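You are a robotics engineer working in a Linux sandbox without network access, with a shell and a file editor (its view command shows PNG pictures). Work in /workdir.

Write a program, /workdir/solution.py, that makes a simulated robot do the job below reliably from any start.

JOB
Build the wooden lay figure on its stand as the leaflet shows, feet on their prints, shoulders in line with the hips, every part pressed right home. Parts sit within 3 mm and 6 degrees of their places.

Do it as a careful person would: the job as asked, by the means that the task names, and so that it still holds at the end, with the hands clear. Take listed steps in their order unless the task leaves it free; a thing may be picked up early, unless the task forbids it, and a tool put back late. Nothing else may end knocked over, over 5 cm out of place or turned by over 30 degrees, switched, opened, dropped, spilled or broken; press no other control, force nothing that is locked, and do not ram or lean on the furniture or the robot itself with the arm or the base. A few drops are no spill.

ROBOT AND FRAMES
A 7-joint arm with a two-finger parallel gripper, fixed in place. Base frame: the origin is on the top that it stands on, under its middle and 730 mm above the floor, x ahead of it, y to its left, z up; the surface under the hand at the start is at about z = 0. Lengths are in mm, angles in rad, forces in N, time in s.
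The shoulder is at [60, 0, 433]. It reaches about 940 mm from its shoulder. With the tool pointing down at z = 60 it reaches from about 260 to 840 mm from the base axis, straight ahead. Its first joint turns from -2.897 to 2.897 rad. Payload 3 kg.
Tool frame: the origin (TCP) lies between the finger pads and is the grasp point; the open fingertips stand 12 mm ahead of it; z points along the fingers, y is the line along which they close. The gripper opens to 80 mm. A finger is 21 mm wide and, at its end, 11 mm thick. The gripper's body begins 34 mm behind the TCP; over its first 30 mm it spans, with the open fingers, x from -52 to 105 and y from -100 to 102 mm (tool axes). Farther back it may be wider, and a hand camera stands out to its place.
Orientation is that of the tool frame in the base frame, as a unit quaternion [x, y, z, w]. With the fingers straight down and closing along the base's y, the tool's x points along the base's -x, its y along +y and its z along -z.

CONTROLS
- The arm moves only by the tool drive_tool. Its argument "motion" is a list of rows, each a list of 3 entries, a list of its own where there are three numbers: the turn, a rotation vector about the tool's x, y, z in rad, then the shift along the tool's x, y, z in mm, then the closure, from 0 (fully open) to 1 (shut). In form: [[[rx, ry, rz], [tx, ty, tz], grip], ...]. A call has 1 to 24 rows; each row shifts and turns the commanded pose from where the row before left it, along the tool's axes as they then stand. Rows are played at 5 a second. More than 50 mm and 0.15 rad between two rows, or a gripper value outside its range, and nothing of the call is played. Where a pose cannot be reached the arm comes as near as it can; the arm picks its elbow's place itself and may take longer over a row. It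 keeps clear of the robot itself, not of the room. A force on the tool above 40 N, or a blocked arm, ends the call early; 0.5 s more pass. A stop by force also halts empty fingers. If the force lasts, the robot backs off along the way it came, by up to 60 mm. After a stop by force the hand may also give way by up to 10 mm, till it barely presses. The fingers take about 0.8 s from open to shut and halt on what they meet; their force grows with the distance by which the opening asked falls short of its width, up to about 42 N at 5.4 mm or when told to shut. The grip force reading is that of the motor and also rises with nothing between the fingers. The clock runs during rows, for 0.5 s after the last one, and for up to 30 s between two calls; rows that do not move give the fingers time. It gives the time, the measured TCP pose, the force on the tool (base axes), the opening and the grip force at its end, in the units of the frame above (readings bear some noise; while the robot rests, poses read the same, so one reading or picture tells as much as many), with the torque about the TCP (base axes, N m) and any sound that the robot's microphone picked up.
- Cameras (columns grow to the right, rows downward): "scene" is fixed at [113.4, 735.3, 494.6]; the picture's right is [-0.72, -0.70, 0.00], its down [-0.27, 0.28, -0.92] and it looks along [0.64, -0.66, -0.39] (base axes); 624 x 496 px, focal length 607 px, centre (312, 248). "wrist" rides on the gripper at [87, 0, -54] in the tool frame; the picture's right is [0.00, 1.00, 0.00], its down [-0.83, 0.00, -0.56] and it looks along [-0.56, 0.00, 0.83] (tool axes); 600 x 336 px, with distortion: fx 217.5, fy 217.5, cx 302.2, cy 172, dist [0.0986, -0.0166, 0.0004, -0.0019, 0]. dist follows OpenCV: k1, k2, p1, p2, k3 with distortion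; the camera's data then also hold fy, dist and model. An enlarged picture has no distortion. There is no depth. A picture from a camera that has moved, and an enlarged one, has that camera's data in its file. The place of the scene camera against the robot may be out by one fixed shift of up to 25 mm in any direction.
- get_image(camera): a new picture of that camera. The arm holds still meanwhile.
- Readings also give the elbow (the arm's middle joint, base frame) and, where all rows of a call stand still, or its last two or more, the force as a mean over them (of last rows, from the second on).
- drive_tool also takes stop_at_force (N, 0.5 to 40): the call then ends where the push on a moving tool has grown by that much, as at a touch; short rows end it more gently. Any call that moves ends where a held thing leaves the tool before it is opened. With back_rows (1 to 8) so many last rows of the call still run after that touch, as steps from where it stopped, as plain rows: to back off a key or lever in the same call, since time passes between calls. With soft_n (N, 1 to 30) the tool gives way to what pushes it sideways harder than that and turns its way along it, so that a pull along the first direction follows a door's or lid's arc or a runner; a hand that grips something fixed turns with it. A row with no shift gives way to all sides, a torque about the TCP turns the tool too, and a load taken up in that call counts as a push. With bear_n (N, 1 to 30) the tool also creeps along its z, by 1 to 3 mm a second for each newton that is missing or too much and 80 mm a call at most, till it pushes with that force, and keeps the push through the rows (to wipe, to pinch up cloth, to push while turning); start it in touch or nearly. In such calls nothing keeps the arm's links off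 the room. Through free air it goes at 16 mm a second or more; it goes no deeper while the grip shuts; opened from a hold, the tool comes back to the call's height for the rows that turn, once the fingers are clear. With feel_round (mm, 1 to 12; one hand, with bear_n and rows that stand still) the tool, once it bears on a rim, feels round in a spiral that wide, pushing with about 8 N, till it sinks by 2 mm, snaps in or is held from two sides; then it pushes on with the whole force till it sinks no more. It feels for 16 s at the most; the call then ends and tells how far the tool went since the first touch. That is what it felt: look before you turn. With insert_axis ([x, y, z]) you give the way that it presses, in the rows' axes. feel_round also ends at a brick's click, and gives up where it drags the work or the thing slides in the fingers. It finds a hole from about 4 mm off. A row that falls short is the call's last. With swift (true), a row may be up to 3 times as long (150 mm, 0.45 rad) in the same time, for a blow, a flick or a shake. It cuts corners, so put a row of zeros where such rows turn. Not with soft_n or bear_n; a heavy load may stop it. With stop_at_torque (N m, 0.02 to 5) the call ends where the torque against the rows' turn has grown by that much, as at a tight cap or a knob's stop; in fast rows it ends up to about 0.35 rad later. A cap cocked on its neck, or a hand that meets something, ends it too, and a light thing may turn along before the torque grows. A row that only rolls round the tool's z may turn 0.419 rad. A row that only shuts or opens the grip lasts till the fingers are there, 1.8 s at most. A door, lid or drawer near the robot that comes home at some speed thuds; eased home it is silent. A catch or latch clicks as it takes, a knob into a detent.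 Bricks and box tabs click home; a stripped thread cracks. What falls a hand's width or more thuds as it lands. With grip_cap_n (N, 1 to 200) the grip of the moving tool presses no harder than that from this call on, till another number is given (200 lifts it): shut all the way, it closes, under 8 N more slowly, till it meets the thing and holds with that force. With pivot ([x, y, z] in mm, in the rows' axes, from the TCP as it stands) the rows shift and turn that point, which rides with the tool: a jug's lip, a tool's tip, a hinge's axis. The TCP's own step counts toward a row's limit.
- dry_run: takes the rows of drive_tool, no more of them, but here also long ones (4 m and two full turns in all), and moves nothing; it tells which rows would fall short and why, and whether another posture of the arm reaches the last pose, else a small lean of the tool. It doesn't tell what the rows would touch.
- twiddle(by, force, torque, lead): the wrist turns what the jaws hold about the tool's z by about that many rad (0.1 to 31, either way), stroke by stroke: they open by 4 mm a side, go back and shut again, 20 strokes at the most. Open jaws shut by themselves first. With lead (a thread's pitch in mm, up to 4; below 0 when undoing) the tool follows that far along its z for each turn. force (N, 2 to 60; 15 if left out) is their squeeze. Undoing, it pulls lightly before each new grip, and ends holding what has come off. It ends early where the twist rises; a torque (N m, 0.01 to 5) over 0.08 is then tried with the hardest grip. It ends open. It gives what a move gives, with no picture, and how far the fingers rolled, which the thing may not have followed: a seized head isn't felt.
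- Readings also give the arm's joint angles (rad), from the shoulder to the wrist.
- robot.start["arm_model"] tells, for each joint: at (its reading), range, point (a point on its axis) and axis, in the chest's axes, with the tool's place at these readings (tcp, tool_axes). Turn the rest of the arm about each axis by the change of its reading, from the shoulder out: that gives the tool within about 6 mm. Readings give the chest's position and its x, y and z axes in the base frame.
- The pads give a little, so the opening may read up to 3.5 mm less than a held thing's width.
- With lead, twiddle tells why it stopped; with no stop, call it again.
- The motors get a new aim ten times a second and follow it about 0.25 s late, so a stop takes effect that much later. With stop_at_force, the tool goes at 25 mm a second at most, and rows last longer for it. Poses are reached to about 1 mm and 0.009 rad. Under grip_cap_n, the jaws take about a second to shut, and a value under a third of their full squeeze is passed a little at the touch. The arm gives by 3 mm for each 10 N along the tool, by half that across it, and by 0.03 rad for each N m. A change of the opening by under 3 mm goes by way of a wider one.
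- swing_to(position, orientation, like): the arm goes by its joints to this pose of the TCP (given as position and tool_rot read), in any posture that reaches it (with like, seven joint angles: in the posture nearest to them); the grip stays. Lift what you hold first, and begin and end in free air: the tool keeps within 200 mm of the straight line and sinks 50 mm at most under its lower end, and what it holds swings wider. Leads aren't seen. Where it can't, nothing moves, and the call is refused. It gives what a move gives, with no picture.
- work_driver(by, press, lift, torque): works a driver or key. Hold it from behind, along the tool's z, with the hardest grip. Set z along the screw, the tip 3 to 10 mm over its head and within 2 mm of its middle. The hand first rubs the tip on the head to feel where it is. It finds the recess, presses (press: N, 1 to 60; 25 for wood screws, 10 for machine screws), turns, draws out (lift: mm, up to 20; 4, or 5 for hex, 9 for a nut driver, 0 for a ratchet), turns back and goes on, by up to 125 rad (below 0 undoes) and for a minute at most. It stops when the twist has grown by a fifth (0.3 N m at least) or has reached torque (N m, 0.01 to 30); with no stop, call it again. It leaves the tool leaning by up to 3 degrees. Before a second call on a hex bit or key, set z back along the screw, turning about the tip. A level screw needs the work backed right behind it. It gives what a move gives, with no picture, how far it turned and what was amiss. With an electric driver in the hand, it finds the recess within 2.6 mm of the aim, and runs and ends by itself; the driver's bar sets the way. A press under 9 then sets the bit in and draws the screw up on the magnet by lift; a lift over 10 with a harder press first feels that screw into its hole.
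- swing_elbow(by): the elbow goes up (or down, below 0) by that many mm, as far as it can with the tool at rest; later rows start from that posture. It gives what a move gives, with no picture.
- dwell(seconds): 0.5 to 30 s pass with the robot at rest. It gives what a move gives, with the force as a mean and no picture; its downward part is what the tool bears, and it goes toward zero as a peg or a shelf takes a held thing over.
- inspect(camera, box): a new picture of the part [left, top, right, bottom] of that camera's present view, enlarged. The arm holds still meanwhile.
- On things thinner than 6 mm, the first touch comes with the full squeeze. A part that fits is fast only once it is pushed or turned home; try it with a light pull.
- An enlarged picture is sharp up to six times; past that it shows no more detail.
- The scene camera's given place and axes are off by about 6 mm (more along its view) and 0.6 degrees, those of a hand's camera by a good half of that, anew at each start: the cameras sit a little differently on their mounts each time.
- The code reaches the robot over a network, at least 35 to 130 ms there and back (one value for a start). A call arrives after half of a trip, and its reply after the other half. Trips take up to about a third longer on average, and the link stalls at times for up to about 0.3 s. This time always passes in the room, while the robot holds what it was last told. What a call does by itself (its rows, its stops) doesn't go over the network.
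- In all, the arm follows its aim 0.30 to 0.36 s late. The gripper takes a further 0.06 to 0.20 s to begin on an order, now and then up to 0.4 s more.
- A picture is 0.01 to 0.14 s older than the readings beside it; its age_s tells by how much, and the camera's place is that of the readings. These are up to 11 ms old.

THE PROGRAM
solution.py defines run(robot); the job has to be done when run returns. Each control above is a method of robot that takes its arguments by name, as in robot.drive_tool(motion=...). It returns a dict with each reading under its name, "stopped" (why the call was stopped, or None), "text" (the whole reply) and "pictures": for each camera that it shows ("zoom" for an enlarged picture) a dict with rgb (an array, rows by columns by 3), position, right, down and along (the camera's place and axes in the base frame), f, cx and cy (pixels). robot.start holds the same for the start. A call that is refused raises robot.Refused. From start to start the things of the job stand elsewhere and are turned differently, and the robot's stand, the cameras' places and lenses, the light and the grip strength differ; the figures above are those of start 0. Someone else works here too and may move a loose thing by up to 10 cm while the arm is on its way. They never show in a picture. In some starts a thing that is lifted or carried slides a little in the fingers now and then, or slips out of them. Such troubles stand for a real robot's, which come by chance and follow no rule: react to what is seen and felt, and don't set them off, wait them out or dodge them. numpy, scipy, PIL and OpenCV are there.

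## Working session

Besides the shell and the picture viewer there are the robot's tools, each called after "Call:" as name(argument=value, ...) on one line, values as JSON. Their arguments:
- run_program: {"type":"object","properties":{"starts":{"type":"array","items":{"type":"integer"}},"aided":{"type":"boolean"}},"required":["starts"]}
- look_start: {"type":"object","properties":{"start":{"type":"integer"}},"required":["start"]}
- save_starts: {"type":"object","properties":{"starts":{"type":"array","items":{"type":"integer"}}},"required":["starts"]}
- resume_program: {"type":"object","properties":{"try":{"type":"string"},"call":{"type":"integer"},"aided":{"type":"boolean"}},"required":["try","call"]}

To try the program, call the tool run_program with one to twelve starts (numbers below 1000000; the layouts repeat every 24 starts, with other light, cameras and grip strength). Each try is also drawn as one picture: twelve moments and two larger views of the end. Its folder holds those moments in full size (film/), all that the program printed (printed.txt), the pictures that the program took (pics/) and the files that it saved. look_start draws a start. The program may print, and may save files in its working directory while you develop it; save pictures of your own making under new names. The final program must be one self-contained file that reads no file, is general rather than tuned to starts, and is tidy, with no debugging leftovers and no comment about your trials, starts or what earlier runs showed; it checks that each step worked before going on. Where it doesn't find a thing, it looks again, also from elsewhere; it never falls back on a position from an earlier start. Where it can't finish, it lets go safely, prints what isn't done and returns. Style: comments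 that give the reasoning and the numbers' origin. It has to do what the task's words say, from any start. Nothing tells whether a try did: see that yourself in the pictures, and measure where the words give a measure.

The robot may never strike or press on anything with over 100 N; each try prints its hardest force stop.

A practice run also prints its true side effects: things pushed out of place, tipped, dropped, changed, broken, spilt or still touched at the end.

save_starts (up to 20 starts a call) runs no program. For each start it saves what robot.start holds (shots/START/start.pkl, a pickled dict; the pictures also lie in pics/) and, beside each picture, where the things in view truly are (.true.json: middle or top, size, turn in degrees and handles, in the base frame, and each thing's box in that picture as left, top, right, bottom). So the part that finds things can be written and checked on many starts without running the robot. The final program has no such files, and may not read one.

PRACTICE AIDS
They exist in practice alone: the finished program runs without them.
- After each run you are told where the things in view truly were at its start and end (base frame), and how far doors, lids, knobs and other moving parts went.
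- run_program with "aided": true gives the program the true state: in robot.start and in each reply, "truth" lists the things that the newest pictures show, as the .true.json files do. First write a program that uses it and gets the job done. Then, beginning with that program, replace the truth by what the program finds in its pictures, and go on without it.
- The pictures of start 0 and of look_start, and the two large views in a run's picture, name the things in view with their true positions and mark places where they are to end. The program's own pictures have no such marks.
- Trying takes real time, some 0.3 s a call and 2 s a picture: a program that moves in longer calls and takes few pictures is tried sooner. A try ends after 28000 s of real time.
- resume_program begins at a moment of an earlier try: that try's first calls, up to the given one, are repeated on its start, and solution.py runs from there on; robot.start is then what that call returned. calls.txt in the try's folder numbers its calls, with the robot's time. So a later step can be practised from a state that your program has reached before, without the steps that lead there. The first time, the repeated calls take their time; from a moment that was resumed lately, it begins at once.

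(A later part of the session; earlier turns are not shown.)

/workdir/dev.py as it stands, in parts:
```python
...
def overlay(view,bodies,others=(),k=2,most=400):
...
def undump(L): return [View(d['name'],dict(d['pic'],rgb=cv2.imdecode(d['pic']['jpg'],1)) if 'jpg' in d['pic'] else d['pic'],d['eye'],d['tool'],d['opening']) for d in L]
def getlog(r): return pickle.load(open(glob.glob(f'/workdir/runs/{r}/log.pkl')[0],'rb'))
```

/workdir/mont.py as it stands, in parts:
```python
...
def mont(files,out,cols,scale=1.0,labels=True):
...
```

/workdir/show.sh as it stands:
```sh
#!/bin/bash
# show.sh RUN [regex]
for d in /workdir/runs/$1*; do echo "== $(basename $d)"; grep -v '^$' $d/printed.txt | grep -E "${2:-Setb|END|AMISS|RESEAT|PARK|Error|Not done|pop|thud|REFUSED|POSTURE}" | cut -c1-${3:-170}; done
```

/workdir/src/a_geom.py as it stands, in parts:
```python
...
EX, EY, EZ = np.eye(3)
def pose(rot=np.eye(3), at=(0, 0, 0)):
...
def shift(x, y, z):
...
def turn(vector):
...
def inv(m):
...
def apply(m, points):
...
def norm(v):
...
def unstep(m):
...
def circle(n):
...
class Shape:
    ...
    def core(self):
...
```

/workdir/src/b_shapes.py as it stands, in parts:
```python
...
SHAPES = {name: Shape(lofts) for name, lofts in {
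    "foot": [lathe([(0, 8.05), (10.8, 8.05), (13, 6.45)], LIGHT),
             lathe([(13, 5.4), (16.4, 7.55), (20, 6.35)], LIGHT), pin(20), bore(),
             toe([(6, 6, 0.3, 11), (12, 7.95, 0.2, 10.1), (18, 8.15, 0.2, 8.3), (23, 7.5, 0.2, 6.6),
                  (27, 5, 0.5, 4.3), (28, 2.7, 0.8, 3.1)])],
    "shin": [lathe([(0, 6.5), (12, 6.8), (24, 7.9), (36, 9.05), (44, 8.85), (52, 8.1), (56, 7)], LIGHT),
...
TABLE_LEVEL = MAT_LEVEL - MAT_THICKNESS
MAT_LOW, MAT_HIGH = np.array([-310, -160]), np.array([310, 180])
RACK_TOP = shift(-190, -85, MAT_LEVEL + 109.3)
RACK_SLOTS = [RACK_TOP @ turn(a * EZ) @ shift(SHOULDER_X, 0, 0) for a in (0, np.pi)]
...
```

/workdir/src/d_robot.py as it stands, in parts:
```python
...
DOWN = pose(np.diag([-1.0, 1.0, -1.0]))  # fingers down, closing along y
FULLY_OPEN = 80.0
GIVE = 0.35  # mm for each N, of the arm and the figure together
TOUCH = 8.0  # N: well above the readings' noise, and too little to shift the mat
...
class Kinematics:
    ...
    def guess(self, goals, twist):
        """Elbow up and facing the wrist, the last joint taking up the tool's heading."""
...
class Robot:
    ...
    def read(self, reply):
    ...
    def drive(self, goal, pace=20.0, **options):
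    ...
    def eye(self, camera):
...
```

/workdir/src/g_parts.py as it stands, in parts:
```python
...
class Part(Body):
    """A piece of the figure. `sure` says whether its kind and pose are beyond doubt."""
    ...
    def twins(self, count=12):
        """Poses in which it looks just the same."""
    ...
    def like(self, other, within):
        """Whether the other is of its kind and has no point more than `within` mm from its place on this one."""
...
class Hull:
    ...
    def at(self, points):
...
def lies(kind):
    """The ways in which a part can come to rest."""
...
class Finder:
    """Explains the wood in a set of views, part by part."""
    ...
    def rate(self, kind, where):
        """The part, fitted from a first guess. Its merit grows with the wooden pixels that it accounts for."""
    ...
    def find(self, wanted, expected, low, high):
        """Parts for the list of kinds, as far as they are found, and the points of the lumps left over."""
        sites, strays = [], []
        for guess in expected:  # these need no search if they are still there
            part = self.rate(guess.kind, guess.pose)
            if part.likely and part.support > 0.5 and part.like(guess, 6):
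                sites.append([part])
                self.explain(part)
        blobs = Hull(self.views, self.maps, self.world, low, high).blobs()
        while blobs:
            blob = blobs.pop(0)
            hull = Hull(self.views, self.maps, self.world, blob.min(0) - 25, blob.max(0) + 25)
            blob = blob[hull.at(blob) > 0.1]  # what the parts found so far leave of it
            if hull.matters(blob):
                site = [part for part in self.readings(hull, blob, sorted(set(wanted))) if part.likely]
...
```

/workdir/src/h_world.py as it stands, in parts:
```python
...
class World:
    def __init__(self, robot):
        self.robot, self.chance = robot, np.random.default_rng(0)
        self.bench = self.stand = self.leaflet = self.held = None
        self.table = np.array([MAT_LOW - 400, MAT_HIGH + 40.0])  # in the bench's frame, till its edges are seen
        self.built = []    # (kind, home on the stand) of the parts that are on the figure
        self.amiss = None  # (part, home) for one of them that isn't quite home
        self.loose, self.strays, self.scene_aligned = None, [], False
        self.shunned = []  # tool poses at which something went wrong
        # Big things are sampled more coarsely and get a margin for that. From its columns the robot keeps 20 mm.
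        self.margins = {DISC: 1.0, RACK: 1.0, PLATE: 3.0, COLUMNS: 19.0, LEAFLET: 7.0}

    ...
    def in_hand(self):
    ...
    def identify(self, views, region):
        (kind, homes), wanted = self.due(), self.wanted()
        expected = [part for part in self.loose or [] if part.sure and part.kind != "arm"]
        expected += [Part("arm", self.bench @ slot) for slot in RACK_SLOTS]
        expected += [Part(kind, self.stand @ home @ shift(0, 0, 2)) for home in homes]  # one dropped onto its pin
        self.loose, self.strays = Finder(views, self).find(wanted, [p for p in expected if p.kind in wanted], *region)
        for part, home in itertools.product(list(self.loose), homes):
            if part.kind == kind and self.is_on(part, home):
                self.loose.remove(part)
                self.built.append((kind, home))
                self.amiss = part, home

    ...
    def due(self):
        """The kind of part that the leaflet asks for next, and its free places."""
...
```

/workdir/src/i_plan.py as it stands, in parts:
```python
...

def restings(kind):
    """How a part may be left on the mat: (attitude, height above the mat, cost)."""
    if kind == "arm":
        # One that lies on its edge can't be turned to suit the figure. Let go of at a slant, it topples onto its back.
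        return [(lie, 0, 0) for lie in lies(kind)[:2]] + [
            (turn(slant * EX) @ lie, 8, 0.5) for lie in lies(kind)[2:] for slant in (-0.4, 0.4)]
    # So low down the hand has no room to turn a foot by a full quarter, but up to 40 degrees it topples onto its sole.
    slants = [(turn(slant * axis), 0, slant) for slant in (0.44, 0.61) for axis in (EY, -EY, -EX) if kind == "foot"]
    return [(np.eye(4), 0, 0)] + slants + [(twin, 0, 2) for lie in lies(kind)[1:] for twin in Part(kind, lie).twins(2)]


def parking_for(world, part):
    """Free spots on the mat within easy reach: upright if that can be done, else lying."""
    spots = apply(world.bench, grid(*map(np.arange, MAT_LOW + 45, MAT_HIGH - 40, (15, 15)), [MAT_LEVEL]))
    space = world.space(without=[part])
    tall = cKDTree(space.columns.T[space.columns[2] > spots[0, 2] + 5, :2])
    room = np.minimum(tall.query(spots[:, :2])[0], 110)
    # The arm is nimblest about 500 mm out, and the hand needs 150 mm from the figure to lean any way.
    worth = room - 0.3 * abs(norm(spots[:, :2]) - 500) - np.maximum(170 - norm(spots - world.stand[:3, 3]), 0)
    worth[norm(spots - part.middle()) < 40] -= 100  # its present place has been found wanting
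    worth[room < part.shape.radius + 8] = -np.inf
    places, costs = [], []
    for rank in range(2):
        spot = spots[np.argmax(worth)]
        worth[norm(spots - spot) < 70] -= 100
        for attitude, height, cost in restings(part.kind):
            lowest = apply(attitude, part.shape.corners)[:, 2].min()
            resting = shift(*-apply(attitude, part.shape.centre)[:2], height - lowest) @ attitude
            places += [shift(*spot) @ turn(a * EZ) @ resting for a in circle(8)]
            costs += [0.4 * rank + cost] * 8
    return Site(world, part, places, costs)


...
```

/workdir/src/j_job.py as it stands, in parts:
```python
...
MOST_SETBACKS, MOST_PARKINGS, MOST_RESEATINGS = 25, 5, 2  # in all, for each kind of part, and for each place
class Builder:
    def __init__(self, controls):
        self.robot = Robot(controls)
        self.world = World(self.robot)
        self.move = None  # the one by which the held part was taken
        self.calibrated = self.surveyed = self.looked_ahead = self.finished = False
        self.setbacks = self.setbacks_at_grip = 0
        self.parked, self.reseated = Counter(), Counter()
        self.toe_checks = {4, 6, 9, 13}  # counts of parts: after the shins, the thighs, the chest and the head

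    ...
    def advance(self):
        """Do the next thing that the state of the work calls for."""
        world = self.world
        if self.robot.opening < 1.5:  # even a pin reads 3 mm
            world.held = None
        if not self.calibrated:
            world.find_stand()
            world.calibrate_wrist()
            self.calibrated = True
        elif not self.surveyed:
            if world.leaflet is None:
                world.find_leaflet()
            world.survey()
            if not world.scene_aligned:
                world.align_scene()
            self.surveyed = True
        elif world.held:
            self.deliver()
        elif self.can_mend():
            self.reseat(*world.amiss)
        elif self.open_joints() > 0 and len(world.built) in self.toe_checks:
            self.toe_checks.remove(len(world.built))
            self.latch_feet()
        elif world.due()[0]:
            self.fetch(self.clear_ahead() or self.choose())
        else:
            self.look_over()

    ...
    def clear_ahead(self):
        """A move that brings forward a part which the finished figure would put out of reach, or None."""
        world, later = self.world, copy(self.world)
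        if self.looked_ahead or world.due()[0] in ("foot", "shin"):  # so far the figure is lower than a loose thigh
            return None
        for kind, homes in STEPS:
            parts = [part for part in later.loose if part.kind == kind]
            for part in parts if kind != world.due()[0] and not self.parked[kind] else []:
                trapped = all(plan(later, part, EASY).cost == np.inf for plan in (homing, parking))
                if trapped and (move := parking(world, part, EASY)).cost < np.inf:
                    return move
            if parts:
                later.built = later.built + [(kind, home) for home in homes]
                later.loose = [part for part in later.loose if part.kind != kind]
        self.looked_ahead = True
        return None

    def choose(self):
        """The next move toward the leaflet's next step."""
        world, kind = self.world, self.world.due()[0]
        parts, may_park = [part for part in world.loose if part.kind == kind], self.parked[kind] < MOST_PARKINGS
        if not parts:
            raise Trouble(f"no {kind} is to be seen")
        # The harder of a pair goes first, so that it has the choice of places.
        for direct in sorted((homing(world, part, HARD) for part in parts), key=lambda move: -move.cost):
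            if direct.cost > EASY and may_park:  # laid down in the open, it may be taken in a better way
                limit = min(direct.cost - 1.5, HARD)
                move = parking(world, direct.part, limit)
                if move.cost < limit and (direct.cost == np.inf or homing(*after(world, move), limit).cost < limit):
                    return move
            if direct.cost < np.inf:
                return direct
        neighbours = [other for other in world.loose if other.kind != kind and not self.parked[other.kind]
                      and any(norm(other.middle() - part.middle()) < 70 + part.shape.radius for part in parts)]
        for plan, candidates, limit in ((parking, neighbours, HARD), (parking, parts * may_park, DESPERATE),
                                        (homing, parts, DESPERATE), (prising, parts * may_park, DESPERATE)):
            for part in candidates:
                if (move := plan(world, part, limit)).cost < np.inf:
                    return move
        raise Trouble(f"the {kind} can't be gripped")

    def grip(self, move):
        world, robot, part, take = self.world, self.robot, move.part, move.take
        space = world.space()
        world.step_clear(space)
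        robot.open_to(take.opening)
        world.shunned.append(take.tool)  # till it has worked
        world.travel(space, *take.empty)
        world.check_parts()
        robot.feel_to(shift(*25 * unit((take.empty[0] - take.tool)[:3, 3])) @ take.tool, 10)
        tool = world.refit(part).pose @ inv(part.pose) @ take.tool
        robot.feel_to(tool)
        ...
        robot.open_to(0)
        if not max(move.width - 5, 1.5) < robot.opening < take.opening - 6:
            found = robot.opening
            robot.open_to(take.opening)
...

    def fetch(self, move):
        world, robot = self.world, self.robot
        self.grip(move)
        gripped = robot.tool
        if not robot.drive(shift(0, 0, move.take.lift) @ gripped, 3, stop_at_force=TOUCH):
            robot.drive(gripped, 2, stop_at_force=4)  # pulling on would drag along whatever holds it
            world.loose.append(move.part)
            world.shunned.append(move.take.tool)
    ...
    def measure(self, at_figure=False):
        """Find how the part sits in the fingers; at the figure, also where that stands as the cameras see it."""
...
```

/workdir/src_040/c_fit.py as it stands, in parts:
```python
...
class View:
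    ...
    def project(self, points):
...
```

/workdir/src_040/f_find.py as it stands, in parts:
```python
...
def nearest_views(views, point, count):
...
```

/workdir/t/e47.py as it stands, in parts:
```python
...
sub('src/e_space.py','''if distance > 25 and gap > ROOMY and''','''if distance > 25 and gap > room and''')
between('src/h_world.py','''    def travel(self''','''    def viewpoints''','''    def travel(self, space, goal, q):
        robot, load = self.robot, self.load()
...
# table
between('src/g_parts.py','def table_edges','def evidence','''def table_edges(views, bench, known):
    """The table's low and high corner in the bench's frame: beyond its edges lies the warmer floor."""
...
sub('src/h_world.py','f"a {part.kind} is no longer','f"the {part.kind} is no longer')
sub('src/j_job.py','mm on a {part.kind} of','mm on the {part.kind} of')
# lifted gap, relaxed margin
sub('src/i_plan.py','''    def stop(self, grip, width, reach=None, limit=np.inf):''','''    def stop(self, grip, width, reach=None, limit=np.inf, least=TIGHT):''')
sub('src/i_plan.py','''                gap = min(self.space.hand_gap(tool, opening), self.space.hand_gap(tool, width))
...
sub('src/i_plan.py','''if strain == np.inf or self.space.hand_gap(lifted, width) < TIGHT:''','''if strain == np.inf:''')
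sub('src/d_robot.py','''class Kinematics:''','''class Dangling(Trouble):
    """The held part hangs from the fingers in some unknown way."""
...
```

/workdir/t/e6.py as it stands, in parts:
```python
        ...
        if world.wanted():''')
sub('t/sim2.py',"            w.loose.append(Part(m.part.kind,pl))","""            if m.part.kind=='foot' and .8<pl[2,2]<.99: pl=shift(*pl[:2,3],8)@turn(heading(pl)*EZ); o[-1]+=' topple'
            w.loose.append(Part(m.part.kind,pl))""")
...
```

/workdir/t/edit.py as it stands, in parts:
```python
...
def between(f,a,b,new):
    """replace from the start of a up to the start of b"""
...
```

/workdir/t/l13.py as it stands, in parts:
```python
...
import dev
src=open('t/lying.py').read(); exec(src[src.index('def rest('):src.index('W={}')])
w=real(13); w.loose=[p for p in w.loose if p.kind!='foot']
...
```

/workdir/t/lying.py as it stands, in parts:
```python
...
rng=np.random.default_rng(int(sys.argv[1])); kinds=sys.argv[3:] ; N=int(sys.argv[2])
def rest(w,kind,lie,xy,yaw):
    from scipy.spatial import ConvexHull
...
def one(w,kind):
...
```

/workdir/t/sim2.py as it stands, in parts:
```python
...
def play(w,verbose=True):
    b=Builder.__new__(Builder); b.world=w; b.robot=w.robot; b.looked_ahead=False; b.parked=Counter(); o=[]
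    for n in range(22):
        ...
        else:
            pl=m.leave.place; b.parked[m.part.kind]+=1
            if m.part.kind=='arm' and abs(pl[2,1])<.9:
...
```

```bash
cd /workdir && python3 - <<'E'
from t.edit import *
import re
sub('src/i_plan.py','''def restings(kind):
    """How a part may be left on the mat: (attitude, height above the mat, cost)."""''','''def restings(kind, parkings):
    """How a part may be left on the mat: (attitude, height, cost). Lying gets dearer each time it hasn't helped."""''')
sub('src/i_plan.py','''    return [(np.eye(4), 0, 0)] + slants + [(twin, 0, 2) for lie in lies(kind)[1:] for twin in Part(kind, lie).twins(2)]
''','''    lying = [(twin, 0, 2 + 2 * parkings) for lie in lies(kind)[1:] for twin in Part(kind, lie).twins(2)]
    return [(np.eye(4), 0, 0)] + slants + lying
''')
sub('src/i_plan.py',"in restings(part.kind):","in restings(part.kind, world.parked[part.kind]):")
sub('src/h_world.py','''        self.shunned = []  # tool poses at which something went wrong
''','''        self.shunned = []  # tool poses at which something went wrong
        self.parked = Counter()  # how often each kind of part has been put down on the mat
''')
s=open('src/j_job.py').read()
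s=s.replace("self.parked, self.reseated = Counter(), Counter()","self.reseated = Counter()").replace("self.parked[","world.parked[")
s=s.replace('''        world, kind = self.world, self.world.due()[0]
        parts, may_park = [part for part in world.loose if part.kind == kind], world.parked[kind] < MOST_PARKINGS
''','''        world, kind = self.world, self.world.due()[0]
        parts, may_park = [part for part in world.loose if part.kind == kind], world.parked[kind] < MOST_PARKINGS
''')
# reseat: measure first
s=s.replace('''                self.grip(move)
                now = inv(world.stand)''','''                self.grip(move)
                self.measure(at_figure=True)  # the closing fingers may have turned it
                now = inv(world.stand)''')
open('src/j_job.py','w').write(s)
for f in ('t/sim2.py','t/lying.py'):
    s=open(f).read(); s=s.replace("b.parked=Counter()","w.parked=Counter()").replace("b.parked[","w.parked["); open(f,'w').write(s)
E
grep -n "parked" src/*.py exp/t2.py | cut -c1-150; ./show.sh 042_start105 '.' 230 | sed -n 8,50p
```

```text
src/h_world.py:25:        self.parked = Counter()  # how often each kind of part has been put down on the mat
src/i_plan.py:199:        for attitude, height, cost in restings(part.kind, world.parked[part.kind]):
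src/i_plan.py:237:    """The world as it will be once the part is parked, and that part."""
src/i_plan.py:238:    later, parked = copy(world), Part(move.part.kind, move.leave.place)
src/i_plan.py:239:    later.loose = [parked if part is move.part else part for part in world.loose]
src/i_plan.py:240:    return later, parked
src/j_job.py:100:            for part in parts if kind != world.due()[0] and not world.parked[kind] else []:
src/j_job.py:113:        parts, may_park = [part for part in world.loose if part.kind == kind], world.parked[kind] < MOST_PARKINGS
src/j_job.py:125:        neighbours = [other for other in world.loose if other.kind != kind and not world.parked[other.kind]
src/j_job.py:329:        world.parked[held.kind] += 1
#67 t134   lifted w 14.9
#69 t134   measure 0.75 slide [-0.4  0.2  0.4] [0.4 0.5 1.6] w 14.9 
#69 t134   mount cost 0.2 tilt 1
#75 t142   measure 0.75 slide [-0.8  0.1  0.7] [0.2 0.6 0.9] w 14.9 
#78 t146   measure 0.75 slide [-0.5  0.1  0.4] [ 0.3 -0.1  0.2] w 14.9 fig 0.67/156 stand [-0.3  0.9 -0.4] y0.4
#82 t153     . drive_tool stopped in row 14: the force on the tool changed b F [1.0, -0.3, -0.8] w 14.9 []
#86 t158   press False 0.3:1,-0,-1 0.1:-2,-2,3 0.1:-3,1,8 -0.0:-3,0,13
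#88 t158   measure 0.68 slide [-0.4  0.2  0.4] [0.5 0.1 2. ] w 14.5 
#92 t164   judge base 0.63 foot 0.71/164 [0.1 0.1 0. ] 2.7 AMISS foot
#99 t173   judge base 0.65 foot 0.70/328 [0.1 0.1 0.1] 2.5 AMISS foot
#105 t182   judge base 0.64 foot 0.70/569 [0.1 0.1 0.2] 3.2 AMISS foot
#105 t182   HOME foot 1 open 1
#105 t182   TRUE foot[-14.2   8.6  15.1] y-2.3 t0.0
#105 t182 RESEAT foot
#109 t191   refit 0.66 [-0.2  0.3 -0.1]
#113 t197     . drive_tool  F [-1.9, 0.0, 0.6] w 15.1 ['heard: snap']
#117 t202   press False -0.1:-2,0,3 -0.1:-2,-1,8 -0.2:-4,-1,13
#118 t204     . drive_tool  F [-0.7, -0.4, -0.4] w 30.7 ['heard: pop']
#121 t208   judge base 0.65 foot 0.71/163 [ 0.1 -0.1  0.1] 3.1 AMISS foot
#128 t221   judge base 0.62 foot 0.66/318 [ 0.2 -0.1  0.1] 3.2 AMISS foot
#134 t230   judge base 0.62 foot 0.66/560 [ 0.1 -0.1  0.2] 3.5 AMISS foot
#134 t230   HOME foot 1 open 1
#134 t230   TRUE foot[-14.2   8.6  15.1] y-3.3 t0.0
#134 t230 RESEAT foot
#138 t239   refit 0.66 [-0.3  0.2 -0.2]
#140 t243     . drive_tool  F [0.5, -1.1, -0.1] w 15.1 ['heard: snap']
#141 t244     . drive_tool stopped in row 3: the force on the tool changed by F [0.7, 0.0, -0.7] w 15.1 ['heard: pop']
#145 t250   press False 0.6:1,0,-1 0.4:-0,-1,5 0.4:-3,-2,10 0.3:-2,0,12
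#149 t255   judge base 0.65 foot 0.70/164 [0.1 0.1 0. ] 6.4 AMISS foot
#156 t264   judge base 0.65 foot 0.71/342 [ 0.  -0.   0.1] 6.6 AMISS foot
#162 t273   judge base 0.63 foot 0.71/577 [0.  0.1 0.2] 6.8 AMISS foot
#162 t273   HOME foot 1 open 1
#162 t273   TRUE foot[-13.2   8.6  15.1] y-6.3 t0.0
#162 t273 FETCH foot [741. 298.  24.] cost 1.1 w15 c3,7 t0>0 skew 0 to [495. 201.  28.]
#166 t283   refit 0.77 [-0.4  0.4 -0. ]
#171 t294   lifted w 13.6
#173 t294   measure 0.65 slide [-0.4  0.1  0.3] [ 0.9  0.1 -0. ] w 13.6 
#173 t294   mount cost 0.1 tilt 1
#177 t299   measure 0.75 slide [-0.   0.2  0.1] [ 0.6 -0.5 -0.1] w 13.6 
#180 t303   measure 0.71 slide [-0.5  0.1  0.4] [ 0.3  0.  -0.4] w 13.6 fig 0.59/163 stand [ 0.1  0.3 -0.4] y0.1
#186 t311     . drive_tool stopped in row 8: the force on the tool changed by F [-1.9, 0.6, -1.1] w 13.6 []
#190 t316     . drive_tool  F [-1.5, -0.6, 0.7] w 13.6 ['heard: snap']
#192 t319   press True 8.0:-2,1,-1 6.3:-1,1,0 4.2:-1,0,1 1.9:-1,-0,0 0.2:-2,-1,1 0.2:-3,-1,8
```

```bash
cd /workdir && ./show.sh 042_start110 '.' 260 | awk -F'[# ]' '$2>=395 && $2<=520 || /Setb/' | head -50
```

```text
#395 t672   press True 0.1:0,-0,0 0.1:-1,-1,6 0.0:0,-1,9
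#399 t676   judge base 0.71 chest 0.73/171 [-0.3 -0.1  0.1] 0.2 
#399 t676   HOME chest 9 open 0
#399 t676   TRUE chest[  0.3   0.1 212.5] y-178.5 t0.0
#399 t676 FETCH arm [352. -34.  73.] cost 1.3 w18 c-6,2 t21>23 skew 0 to [562.  50. 257.]
#407 t694   refit 0.61 [ 0.3 -1.1 -0. ]
#411 t704   lifted w 16.3
#413 t704   measure 0.75 slide [ 0.7  0.2 -0.2] [ 1.2 -0.2 -3.2] w 16.3 
#413 t704   mount cost 0.1 tilt 24
#417 t708   measure 0.71 slide [ 0.6 -0.2 -0.1] [ 0.7 -0.1 -3. ] w 16.3 
#420 t711   measure 0.70 slide [ 0.4 -0.3  0.1] [ 0.8 -0.1 -2.8] w 16.3 fig 0.75/105 stand [-1.   0.1 -0.1] y-0.5
#423 t718   press False 0.0:-1,0,2
#425 t718   measure 0.68 slide [ 0.7 -0.4 -0.5] [ 0.6 -1.  -2.1] w 16.3 
#429 t722   judge base 0.73 arm 0.65/101 [ 0.1 -0.   0.2] 2.0 
#429 t722   HOME arm 10 open 0
#429 t722   TRUE arm[-37.4  -0.6 184.6] y0.5 t2.0
#429 t722 FETCH arm [428. -35.  73.] cost 1.3 w18 c-3,2 t1>0 skew 0 to [597.  50. 257.]
#434 t733   refit 0.67 [ 0.4 -0.6  0.2]
#439 t741     . drive_tool stopped in row 8: the force on the tool changed by F [1.9, -0.9, 3.6] w 0.2 []
#440 t742     . drive_tool stopped in row 3: the force on the tool changed by F [0.6, 0.4, 2.7] w 0.2 []
#442 t746 TROUBLE
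Setback: the arm is caught.
#477 t793   judge base 0.72 foot 0.59/172 [1.4 0.5 0.7] 1.5 | foot 0.58/228 [1.6 0.3 0.7] 2.4 | shin 0.79/285 [0.6 0.3 0.5] 0.2 | shin 0.76/199 [0.3 0.3 0.3] 0.7 | thigh 0.60/287 [0.7 0.  0.1] 0.4 | thigh 0.74/197 [-0.2  0.2  0.1] 0.2 | pelvis 0.67/317 [0.7 0.
Setback: no arm is to be seen.
Setback: no arm is to be seen.
Setback: no arm is to be seen.
Setback: no arm is to be seen.
Setback: no arm is to be seen.
Setback: no arm is to be seen.
Setback: no arm is to be seen.
Setback: no arm is to be seen.
Setback: no arm is to be seen.
```

```bash
cd /workdir && cat > t/q1.py <<'E'
from t.ev import *
D=getlog('042_start110')
for e in D['ev']:
    if e[0]=='truth' and 429<=e[1]<=480:
        T=e[2]['things'] if isinstance(e[2],dict) else e[2]
        print(e[1],[(np.round(t['centre'],1),t['yaw'],t.get('tilt')) for t in T if 'arm' in t['name'] and t['centre'][2]<150])
w,V=at('042_start110',443,'survey')
print(len(V),[p.kind for p in w.loose],len(w.strays))
for i,slot in enumerate(RACK_SLOTS):
  for up in (0,5,10):
    F=Finder(V,w); g=Part('arm',w.bench@slot@shift(0,0,up)); p=F.rate('arm',g.pose)
    print(i,up,'%.2f'%p.support,p.likely,p.like(g,6),'%.0f'%p.merit,np.round(unstep(inv(w.bench@slot)@p.pose),2))
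vs=nearest_views(V,apply(w.bench,RACK_TOP[:3,3]),2)
ims=[]
for v in vs:
    c=v.project(apply(w.bench,RACK_TOP[:3,3]-[0,0,30])).astype(int); im=v.rgb[max(c[1]-70,0):c[1]+70,max(c[0]-70,0):c[0]+70,::-1]; ims.append(cv2.resize(im,(560,560),interpolation=cv2.INTER_CUBIC))
cv2.imwrite('v/a.jpg',np.hstack(ims))
E
./py t/q1.py; sed -n 434,443p runs/042_start110/calls.txt
```

```text
429 [(array([428., -35.,  73.]), 0.0, 2)]
432 [(array([428., -35.,  73.]), 0.0, 2)]
434 [(array([428., -35.,  73.]), 0.0, 2)]
446 [(array([427., -34.,  78.]), 0.0, 4)]
448 [(array([427., -34.,  78.]), 0.0, 4)]
450 [(array([427., -34.,  78.]), 0.0, 4)]
452 [(array([427., -34.,  78.]), 0.0, 4)]
454 [(array([427., -34.,  78.]), 0.0, 4)]
457 [(array([427., -34.,  78.]), 0.0, 4)]
459 [(array([427., -34.,  78.]), 0.0, 4)]
462 [(array([427., -34.,  78.]), 0.0, 4)]
464 [(array([427., -34.,  78.]), 0.0, 4)]
466 [(array([427., -34.,  78.]), 0.0, 4)]
468 [(array([427., -34.,  78.]), 0.0, 4)]
472 [(array([427., -34.,  78.]), 0.0, 4)]
474 [(array([427., -34.,  78.]), 0.0, 4)]
475 [(array([427., -34.,  78.]), 0.0, 4)]
476 [(array([427., -34.,  78.]), 0.0, 4)]
477 [(array([427., -34.,  78.]), 0.0, 4)]
3 ['head', 'neck'] 1
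0 0 0.66 True False 4333 [ 0.52  0.    5.65  0.04  0.06 -0.03]
0 5 0.66 True False 4305 [ 0.51  0.09  5.64  0.04  0.06 -0.03]
0 10 0.66 True False 4327 [ 0.5   0.1   5.64  0.04  0.06 -0.03]
1 0 0.11 False True -495 [-1.27 -0.92 -2.33 -0.01 -0.05 -0.02]
1 5 0.12 False True -520 [ 0.26  0.75  4.87 -0.03 -0.01  0.02]
1 10 0.11 False True -443 [-1.86  0.94 10.97 -0.   -0.07 -0.04]
434 732.8 s inspect
435 734.9 s drive_tool
436 736.0 s drive_tool
437 737.1 s drive_tool
438 738.6 s drive_tool
439 741.1 s drive_tool
440 742.3 s drive_tool
441 744.0 s drive_tool
442 746.0 s drive_tool
443 748.4 s swing_to
```

```bash
cd /workdir && python3 - <<'E'
from t.edit import *
sub('src/g_parts.py','''            if part.likely and part.support > 0.5 and part.like(guess, 6):
''','''            leeway = 16 if guess.kind == "arm" else 6  # an arm may stick, cocked, part of the way down its slot
            if part.likely and part.support > 0.5 and part.like(guess, leeway):
''')
sub('src/h_world.py','''        expected += [Part("arm", self.bench @ slot) for slot in RACK_SLOTS]
''','''        expected += [Part("arm", self.bench @ slot @ shift(0, 0, z)) for z in (1, 10) for slot in RACK_SLOTS]
''')
sub('src/j_job.py','''            robot.drive(gripped, 2, stop_at_force=4)  # pulling on would drag along whatever holds it
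''','''            if robot.opening > EMPTY:  # pulling on would drag along whatever holds it
                robot.drive(gripped, 2, stop_at_force=4)
''')
sub('src/j_job.py','''        if self.robot.opening < 1.5:  # even a pin reads 3 mm
''','''        if self.robot.opening < EMPTY:
''')
sub('src/j_job.py','max(move.width - 5, 1.5) < robot.opening','max(move.width - 5, EMPTY) < robot.opening')
sub('src/d_robot.py','''FULLY_OPEN = 80.0
''','''FULLY_OPEN, EMPTY = 80.0, 1.5  # openings; even a pin reads 3 mm
''')
E
./build.sh exp/t2.py; ./show.sh 042_start103 '.' 250 | awk -F'[# ]' '$2>=500 || /Setb/' | head -60
```

```text
2317 solution.py
Setback: the arm is no longer where it was.
#500 t909     . drive_tool  F [-0.2, 0.6, 3.9] w 13.7 ['heard: snap']
#503 t913   press True 0.2:-0,1,4 0.1:-0,0,5 0.3:-1,-0,6
#507 t917   judge base 0.58 neck 0.73/194 [-0.   0.1  0.1] 0.4 
#507 t917   HOME neck 12 open 0
#507 t917   TRUE piece[ -0.2   0.2 242.7] y153.3 t0.0
#507 t917 FETCH head [366.  56.  26.] cost 0.8 w25 c0,2 t44>45 skew 0 to [580. 100. 273.]
#517 t940 TROUBLE
Setback: the head isn't as it was seen.
#555 t994   judge base 0.77 foot 0.65/188 [0.6 0.2 0.5] 1.1 | foot 0.64/181 [0.5 0.2 0.5] 1.0 | shin 0.74/292 [0.  0.1 0.3] 0.4 | shin 0.77/262 [0.4 0.3 0.5] 0.3 | thigh 0.67/217 [ 0.   0.3 -0.2] 0.4 | thigh 0.66/228 [ 0.5  0.5 -0.2] 0.3 | pelvis 0.7
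#555 t994 survey 10s 1 of 1 strays 0 head_[412  94]
#555 t994 FETCH head [412.  94.  25.] cost 0.8 w25 c0,2 t7>12 skew 0 to [580. 100. 273.]
#565 t1023 TROUBLE
Setback: the head isn't as it was seen.
#601 t1079   judge base 0.77 foot 0.63/210 [ 0.  -0.3  0.1] 0.8 | foot 0.59/225 [0.2 0.2 0.2] 0.5 | shin 0.76/347 [-0.2  0.2  0.2] 0.2 | shin 0.78/307 [0.2 0.1 0.4] 0.2 | thigh 0.63/246 [ 0.1  0.7 -0.1] 0.4 | thigh 0.65/265 [ 0.4  0.4 -0.2] 0.3 | pel
#601 t1079 survey 9s 1 of 1 strays 0 head[412  94]
#601 t1079 FETCH head [412.  94.  26.] cost 1.2 w25 c0,5 t25>12 skew 0 to [580. 100. 273.]
#607 t1098   refit 0.45 [ 1.  -2.1 -0.2]
#611 t1109   lifted w 22.5
#613 t1109   measure 0.57 slide [ 4.2  0.2 -1.5] [  1.9 -12.5  -3.4] w 22.5 
#613 t1109   mount cost 0.1 tilt 25
#620 t1123   measure 0.48 slide [ 2.4 -0.3 -0.3] [  0.9  -8.9 -10.5] w 22.5 
#623 t1129   measure 0.50 slide [ 1.7 -0.4  0.5] [  0.3 -11.  -10.7] w 22.5 fig 0.59/76 stand [-1.6  0.7  0. ] y0.4
#629 t1137   measure 0.49 slide [ 2.3 -0.3  0.3] [  2.2 -12.3  -9.6] w 22.5 fig 0.61/79 stand [-1.5  0.   0.1] y0.4
#635 t1148     . drive_tool stopped in row 7: the force on the tool changed by F [-0.2, 0.1, 1.2] w 22.4 []
#636 t1150   press False 10.9:-0,0,1 10.5:-1,0,4
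#640 t1152   measure 0.48 slide [ 2.4 -0.2  0.1] [  2.1 -12.   -8.3] w 22.4 fig 0.61/75 stand [-1.7 -0.1  0.2] y0.3
#646 t1163     . drive_tool stopped in row 6: the force on the tool changed by F [-0.5, 0.2, 1.7] w 22.4 []
#649 t1167   press False 11.1:-0,0,2 10.8:-0,-0,3 10.8:0,0,2 10.6:-0,0,5
#653 t1169   measure 0.46 slide [-0.6 -0.5 -1.8] [-2.2  6.1 -3.5] w 22.4 fig 0.60/74 stand [-1.4 -0.   0.8] y0.4
#660 t1179   measure 0.54 slide [ 2.7 -0.2 -0.1] [  0.3 -12.2  -7.2] w 22.4 fig 0.55/84 stand [-2.1  0.2  0.9] y0.7
#667 t1189   measure 0.51 slide [ 3.1  0.  -0.2] [  3.8 -13.   -4.7] w 22.4 fig 0.59/77 stand [-1.9 -0.   1. ] y0.6
#673 t1200     . drive_tool stopped in row 7: the force on the tool changed by F [-0.2, 0.7, 1.2] w 22.4 []
#675 t1203   press False 10.7:-0,1,1 10.6:0,1,2 10.5:-0,-1,5
#679 t1206   measure 0.49 slide [ 3.3  0.1 -0.1] [  5.4 -13.9  -4.1] w 22.4 fig 0.57/73 stand [-2.1  0.1  1. ] y0.8
#685 t1217     . drive_tool stopped in row 7: the force on the tool changed by F [-0.1, -0.5, 2.1] w 22.4 []
#688 t1220   press False 10.9:-0,-0,2 10.7:-1,0,2 10.5:0,1,5
#692 t1223   measure 0.47 slide [ 3.   0.1 -0.5] [  7.  -11.1  -6.4] w 22.4 fig 0.57/76 stand [-2.3 -0.4  1.1] y0.9
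#698 t1234     . drive_tool stopped in row 7: the force on the tool changed by F [0.1, 0.6, 0.7] w 22.4 []
#699 t1236   press False 11.0:0,1,1 10.7:-0,-1,4
#703 t1238   measure 0.48 slide [ 2.9  0.1 -0.2] [  6.5 -11.1  -7.2] w 22.4 fig 0.58/69 stand [-2.2  0.1  1.2] y1.0
#704 t1244     . drive_tool stopped in row 8: the force on the tool changed by F [0.1, 0.0, 1.4] w 22.4 []
#707 t1248   press False 10.6:0,0,1 10.4:0,0,2 10.2:0,0,5
#711 t1250   measure 0.49 slide [ 3.   0.  -0.2] [  5.  -12.   -6.5] w 22.4 fig 0.62/72 stand [-2.4 -0.3  1.2] y1.0
#717 t1262     . drive_tool stopped in row 7: the force on the tool changed by F [-0.8, 0.4, 1.3] w 22.4 []
#719 t1265   press False 10.6:-1,0,1 10.5:-0,1,2 10.4:-1,-0,5
#720 t1266 TROUBLE
Setback: the head didn't go home.
#775 t1352   judge base 0.76 foot 0.62/200 [0.4 0.1 0.4] 1.0 | foot 0.64/191 [0.9 0.6 0.8] 1.1 | shin 0.79/257 [-0.1  0.2  0.5] 0.3 | shin 0.75/253 [0.3 0.2 0.4] 0.2 | thigh 0.69/212 [ 0.1  0.5 -0.1] 0.3 | thigh 0.67/236 [ 0.6  0.4 -0.3] 0.3 | pelvis
#775 t1352 survey 9s 0 of 0 strays 0 
#777 t1352   measure 0.51 slide [ 2.4 -0.2  0.4] [  1.  -11.9  -6. ] w 22.4 
#777 t1352   mount cost 0.1 tilt 24
#782 t1364   measure 0.54 slide [ 3.3 -0.1 -0.3] [  2.4 -11.8  -6.5] w 22.4 
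#785 t1370   measure 0.52 slide [ 2.5 -0.4 -0.3] [ 2.  -8.7 -7.4] w 22.4 fig 0.59/77 stand [-1.8  0.8  1.1] y0.2
#792 t1381   measure 0.55 slide [ 2.7 -0.3  0.2] [  0.4 -12.   -6.5] w 22.4 fig 0.53/82 stand [-2.4  0.9  1.1] y0.7
#798 t1392     . drive_tool stopped in row 6: the force on the tool changed by F [-0.5, 0.0, 1.8] w 22.5 []
#801 t1396   press False 10.4:-0,0,2 10.3:1,0,2 10.2:0,-1,5
#805 t1398   measure 0.56 slide [ 3.  -0.2 -0.2] [  1.7 -11.5  -7.7] w 22.5 fig 0.55/80 stand [-2.9  0.7  1.2] y1.0
#811 t1410     . drive_tool stopped in row 7: the force on the tool changed by F [0.1, 0.3, 1.3] w 22.5 []
#814 t1413   press False 10.9:0,0,1 10.8:0,0,3 10.7:-0,-0,5
```

```bash
cd /workdir && ./show.sh 042_start103 '.' 200 | awk -F'[# ]' '$2>=880 || /Setb/' | tail -32; cat > t/q2.py <<'E'
from t.ev import *
D=getlog('042_start103')
last=None
for e in D['ev']:
    if e[0]=='truth':
        T=e[2]['things'] if isinstance(e[2],dict) else e[2]
        s=[(np.round(t['centre']).tolist(),t['yaw'],t.get('tilt')) for t in T if 'head' in t['name']]
        if s and s!=last and e[1]<640: print(e[1],s); last=s
ims=[]
for c,tag in ((517,'trouble'),(565,'trouble'),(607,'refit'),(613,'measure')):
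    w,V=at('042_start103',c,tag)
    for v in V[-2:] if tag=='measure' else V[-1:]:
        ims.append(overlay(v,w.loose+w.in_hand(),k=500/v.size[0]))
mont(ims,'v/a.jpg',3,1)
E
./py t/q2.py
```

```text
Setback: the arm is no longer where it was.
Setback: the head isn't as it was seen.
Setback: the head isn't as it was seen.
Setback: the head didn't go home.
Setback: the head didn't go home.
#939 t1601   judge base 0.76 foot 0.58/178 [-0.7 -1.2 -0.7] 0.3 | foot 0.58/188 [-0.6 -0.6 -0.6] 1.5 | shin 0.76/343 [-0.2  0.1  0.2] 0.3 | shin 0.70/319 [ 0.1 -0.3  0.3] 0.4 | thigh 0.70/253 [-0.2  0
#939 t1601 survey 10s 0 of 0 strays 0 
#939 t1601   PARK
#945 t1620     . drive_tool stopped in row 5: the force on the tool changed by F [-0.8, 0.8, 0.6] w 22.5 []
#947 t1627 TROUBLE
Setback: the head needs another grip.
#985 t1680   judge base 0.76 foot 0.64/232 [ 0.3 -0.1  0.3] 1.0 | foot 0.63/233 [0.1 0.2 0.3] 0.7 | shin 0.74/359 [-0.1  0.3  0.3] 0.4 | shin 0.80/327 [0.2 0.1 0.4] 0.4 | thigh 0.68/268 [ 0.   0.5 -0.
#991 t1691 survey 16s 1 of 1 strays 0 head_[477 236]
#991 t1691 FETCH head [477. 236.  21.] cost 1.3 w25 c0,5 t14>70 skew 0 to [580. 100. 274.]
#992 t1704   POSTURE [ 0.61  0.44 -0.07  2.64  0.03 -0.18 -3.03] [ 0.04  0.01 -0.09 -0.01 -0.26 -0.    0.22]
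#995 t1708   refit 0.85 [ 0.1  0.5 -0.3]
#1001 t1720   lifted w 22.6
#1003 t1720   measure 0.83 slide [ 0.3 -0.4 -0.2] [ 0.1 -0.5 -0.4] w 22.6 
#1003 t1720   mount cost 0.8 tilt 69
#1012 t1739   measure 0.79 slide [-0.1 -0.3  0.1] [-0.7 -1.3 -0.9] w 22.6 
#1015 t1741   measure 0.78 slide [-0.1 -0.3  0.1] [-1.7 -1.5 -1.3] w 22.6 fig 0.68/105 stand [-0.1 -0.3  0.9] y0.8
#1021 t1750     . drive_tool stopped in row 11: the force on the tool changed b F [0.3, 0.3, 0.4] w 22.6 []
#1024 t1754     . drive_tool  F [-0.1, 0.8, 5.4] w 22.6 ['heard: snap']
#1027 t1758   press True 5.0:0,0,0 4.9:1,0,5 2.4:1,-1,5 0.4:-0,1,5 0.3:1,-1,5 0.1:1,1,8
#1031 t1762   judge base 0.63 head 0.78/207 [0.9 0.7 0.3] 0.5 
#1031 t1762   HOME head 13 open 0
#1031 t1762   TRUE head[  0.2   0.6 261.1] y157.2 t1.0
#1044 t1777   judge base 0.79 foot 0.67/129 [-1.5 -1.9 -1.3] 0.6 | foot 0.63/172 [1.1 0.8 1.1] 1.0 | shin 0.77/261 [-0.4 -0.   0.4] 0.4 | shin 0.74/233 [0.4 0.  0.4] 0.3 | thigh 0.64/222 [ 0.1  0.4 -0
#1055 t1798   judge base 0.72 foot 0.64/328 [ 0.2 -0.1  0.3] 0.8 | foot 0.65/329 [0.1 0.1 0.4] 0.7 | shin 0.70/467 [0.2 0.2 0.4] 0.6 | shin 0.75/458 [0.3 0.1 0.4] 0.7 | thigh 0.63/198 [-0.2  0.1 -0.3]
The figure is built.
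#1057 t1804 END built 13 setbacks 6 open 0 cpu 319
1 [([366.0, 56.0, 25.0], 110.0, 0)]
517 [([413.0, 94.0, 25.0], 147.0, 161)]
612 [([430.0, 136.0, 122.0], 147.0, 159)]
619 [([584.0, 101.0, 328.0], 59.0, 162)]
622 [([583.0, 100.0, 305.0], 52.0, 166)]
628 [([581.0, 101.0, 303.0], 52.0, 164)]
639 [([582.0, 100.0, 306.0], 53.0, 163)]
```

View /workdir/v/a.jpg

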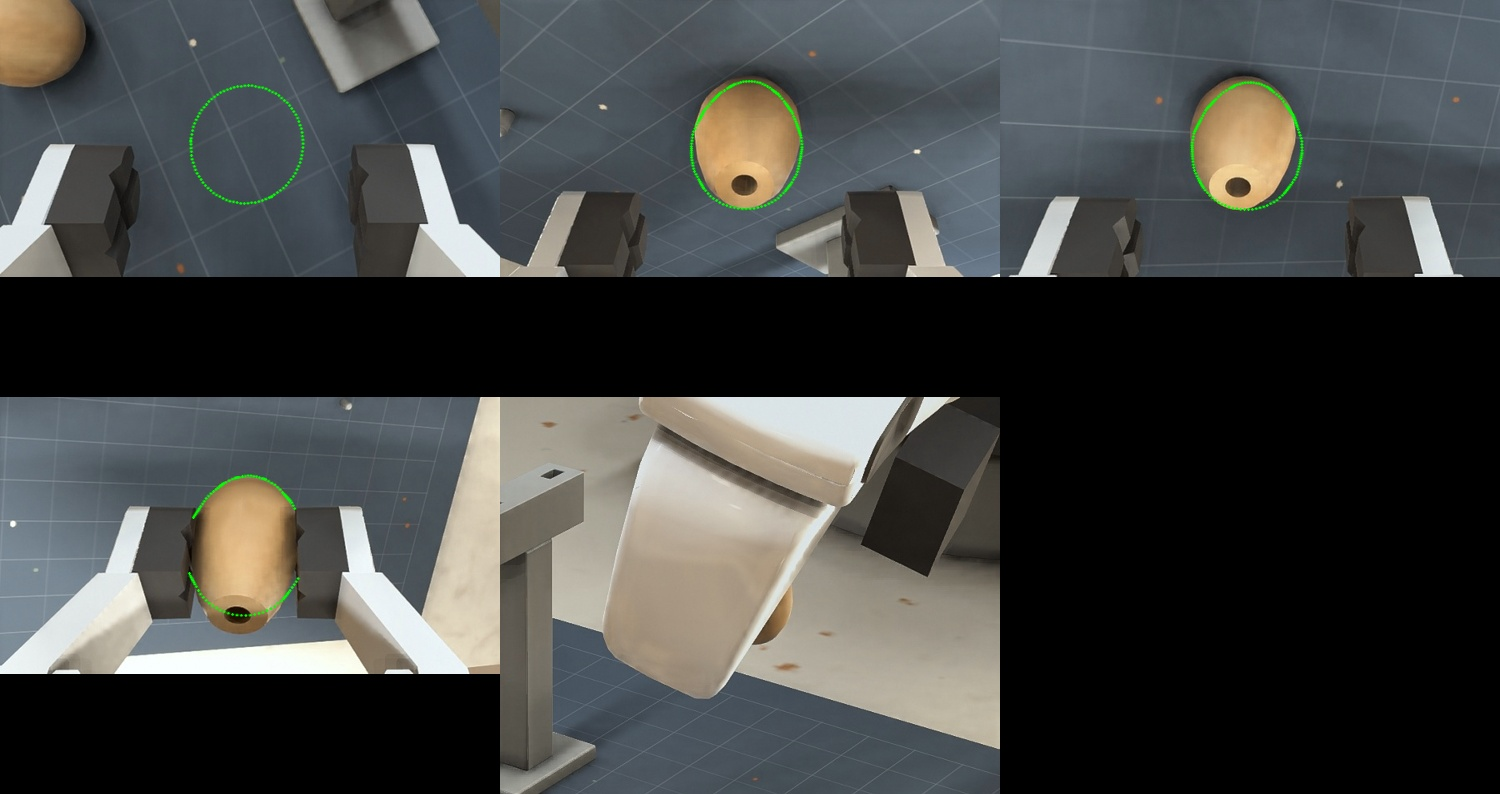

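```bash
cd /workdir && python3 - <<'E'
from t.edit import *
between('src/g_parts.py','''            # A hull hardly tells a part's two ends apart''','''                if not any(start.like(other, 3)''','''            # A hull hardly tells a part's ends apart, so it is also tried turned round; a head may rest on its crown.
            middle, axis = shift(*SHAPES[kind].core.mean(0)), where[2, :3] if kind == "foot" else EX
            for angle in circle(1 + (kind in ("foot", "head") or kind != "arm" and where[2, 2] < 0.7)):
                start = Part(kind, self.world.bench @ where @ middle @ turn(angle * axis) @ inv(middle))
''')
E
sed -n '/def readings/,/return sorted/p' src/g_parts.py; cat > t/q3.py <<'E'
from t.ev import *
from t.sim import desc
D=getlog('042_start103')
def views(D,a,b): return [v for e in D['ev'] if e[0]!='truth' and a<e[1]<=b for v in undump(e[3]) if v.name=='wrist']
for a,b in((517,555),(565,601)):
    w,_=at('042_start103',a,'trouble'); V=views(D,a,b); print(len(V))
    w.loose=[]; t=time.time(); w.identify(V,(np.r_[MAT_LOW-105,TABLE_LEVEL-3],np.r_[MAT_HIGH+105,RACK_TOP[2,3]]))
    print([(p.kind,np.round(p.middle()),round(np.degrees(np.arccos(p.pose[2,2]))),round(p.support,2),p.sure) for p in w.loose],time.time()-t)
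src=open('t/lying.py').read(); exec(src[src.index('def rest('):src.index('W={}')])
print(one(w,'head'))
E
./py t/q3.py
```

```text
    def readings(self, hull, blob, kinds):
        """The parts and poses that the blob may be, the best first."""
        guesses = [(*hull.search(SHAPES[kind], lie, blob, self.world.chance), kind) for kind in kinds
                   for lie in lies(kind) if SHAPES[kind].volume < 3.5 * len(blob) * hull.CELL ** 3]
        guesses.sort(key=lambda guess: -guess[0])
        tried = []
        for _, where, kind in guesses[:6]:
            # A hull hardly tells a part's ends apart, so it is also tried turned round; a head may rest on its crown.
            middle, axis = shift(*SHAPES[kind].core.mean(0)), where[2, :3] if kind == "foot" else EX
            for angle in circle(1 + (kind in ("foot", "head") or kind != "arm" and where[2, 2] < 0.7)):
                start = Part(kind, self.world.bench @ where @ middle @ turn(angle * axis) @ inv(middle))
                if not any(start.like(other, 3) for other in tried):
                    tried.append(start)
        return sorted((self.rate(start.kind, start.pose) for start in tried), key=lambda part: -part.merit)
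13
[('head', array([412.,  94.,  27.]), 160, np.float64(0.81), np.False_)] 6.828436851501465
13
[('head', array([412.,  94.,  27.]), 160, np.float64(0.82), np.False_)] 5.04079008102417
['P:head(90) 7.6 w25 c0,10 t55>29', '1.5 w25 c0,2 t0>89']
```

```bash
cd /workdir && cat > t/q4.py <<'E'
from t.ev import *
import re
for f in sorted(glob.glob('runs/04[0-2]_start*/log.pkl')+glob.glob('runs/03[2-9]_start*/log.pkl')):
    r=f.split('/')[1]; D=getlog(r); ev=D['ev']
    js=[e for e in ev if e[0]=='judge']
    if not js or len(js[-1][2]['built'])<6: continue
    seq={0:[],1:[]}; n=0; st=None
    for e in ev:
        if e[0]!='truth': n=len(e[2]['built']); st=e[2].get('stand'); continue
        T=e[2]['things'] if isinstance(e[2],dict) else e[2]
        S=[t for t in T if t['name']=='figure stand']
        if n<2 or st is None or not S: continue
        for t in T:
            c=apply(inv(st),t['centre'])
            if 'foot' in t['name'] and norm(c[:2])<30 and c[2]<20:
                y=round((t['yaw']-S[0]['yaw']+180)%360-180); s=seq[int(c[0]>0)]
                if not s or abs(s[-1][1]-y)>=2: s.append((n,y))
    print(r,seq[0],seq[1])
E
./py t/q4.py | cut -c1-200
```

```text
032_start1 [(2, -2)] [(2, 0)]
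032_start10 [(2, 2)] [(2, 1)]
032_start11 [(2, 1)] [(2, 0)]
032_start12 [(2, 0)] [(2, 0)]
032_start14 [(2, -1)] [(2, 0)]
032_start15 [(2, 0)] [(2, 0)]
032_start16 [(2, 0)] [(2, 1)]
032_start17 [(2, 0)] [(2, 1)]
040_start10 [(2, -1)] [(2, 0)]
040_start13 [(2, 0)] [(2, 0)]
040_start18 [(2, 1)] [(2, 1)]
040_start20 [(2, 0)] [(2, 0)]
040_start21 [(2, -1)] [(2, 0)]
040_start22 [(2, 0)] [(2, 0)]
040_start23 [(2, 1)] [(2, 4)]
040_start6 [(2, 1)] [(2, 1)]
041_start100 [(2, 0)] [(2, 0)]
041_start104 [(2, 0)] [(2, 0)]
041_start106 [(2, 0)] [(2, 0)]
041_start113 [(2, 0)] [(2, 0)]
041_start23 [(2, 1)] [(2, 1)]
041_start98 [(2, 1)] [(2, 0)]
041_start99 [(2, 1)] [(2, 1)]
042_start101 [(2, 0)] [(2, 0)]
042_start102 [(2, -1)] [(2, 1)]
042_start103 [(2, 0)] [(2, 0)]
042_start104 [(2, 0)] [(2, -1)]
042_start105 [(2, -6)] [(2, 0)]
042_start107 [(2, 0)] [(2, 0)]
042_start110 [(2, 0)] [(2, -1)]
042_start113 [(2, -1)] [(2, 0)]
042_start133 [(2, 0)] [(2, 0)]
```

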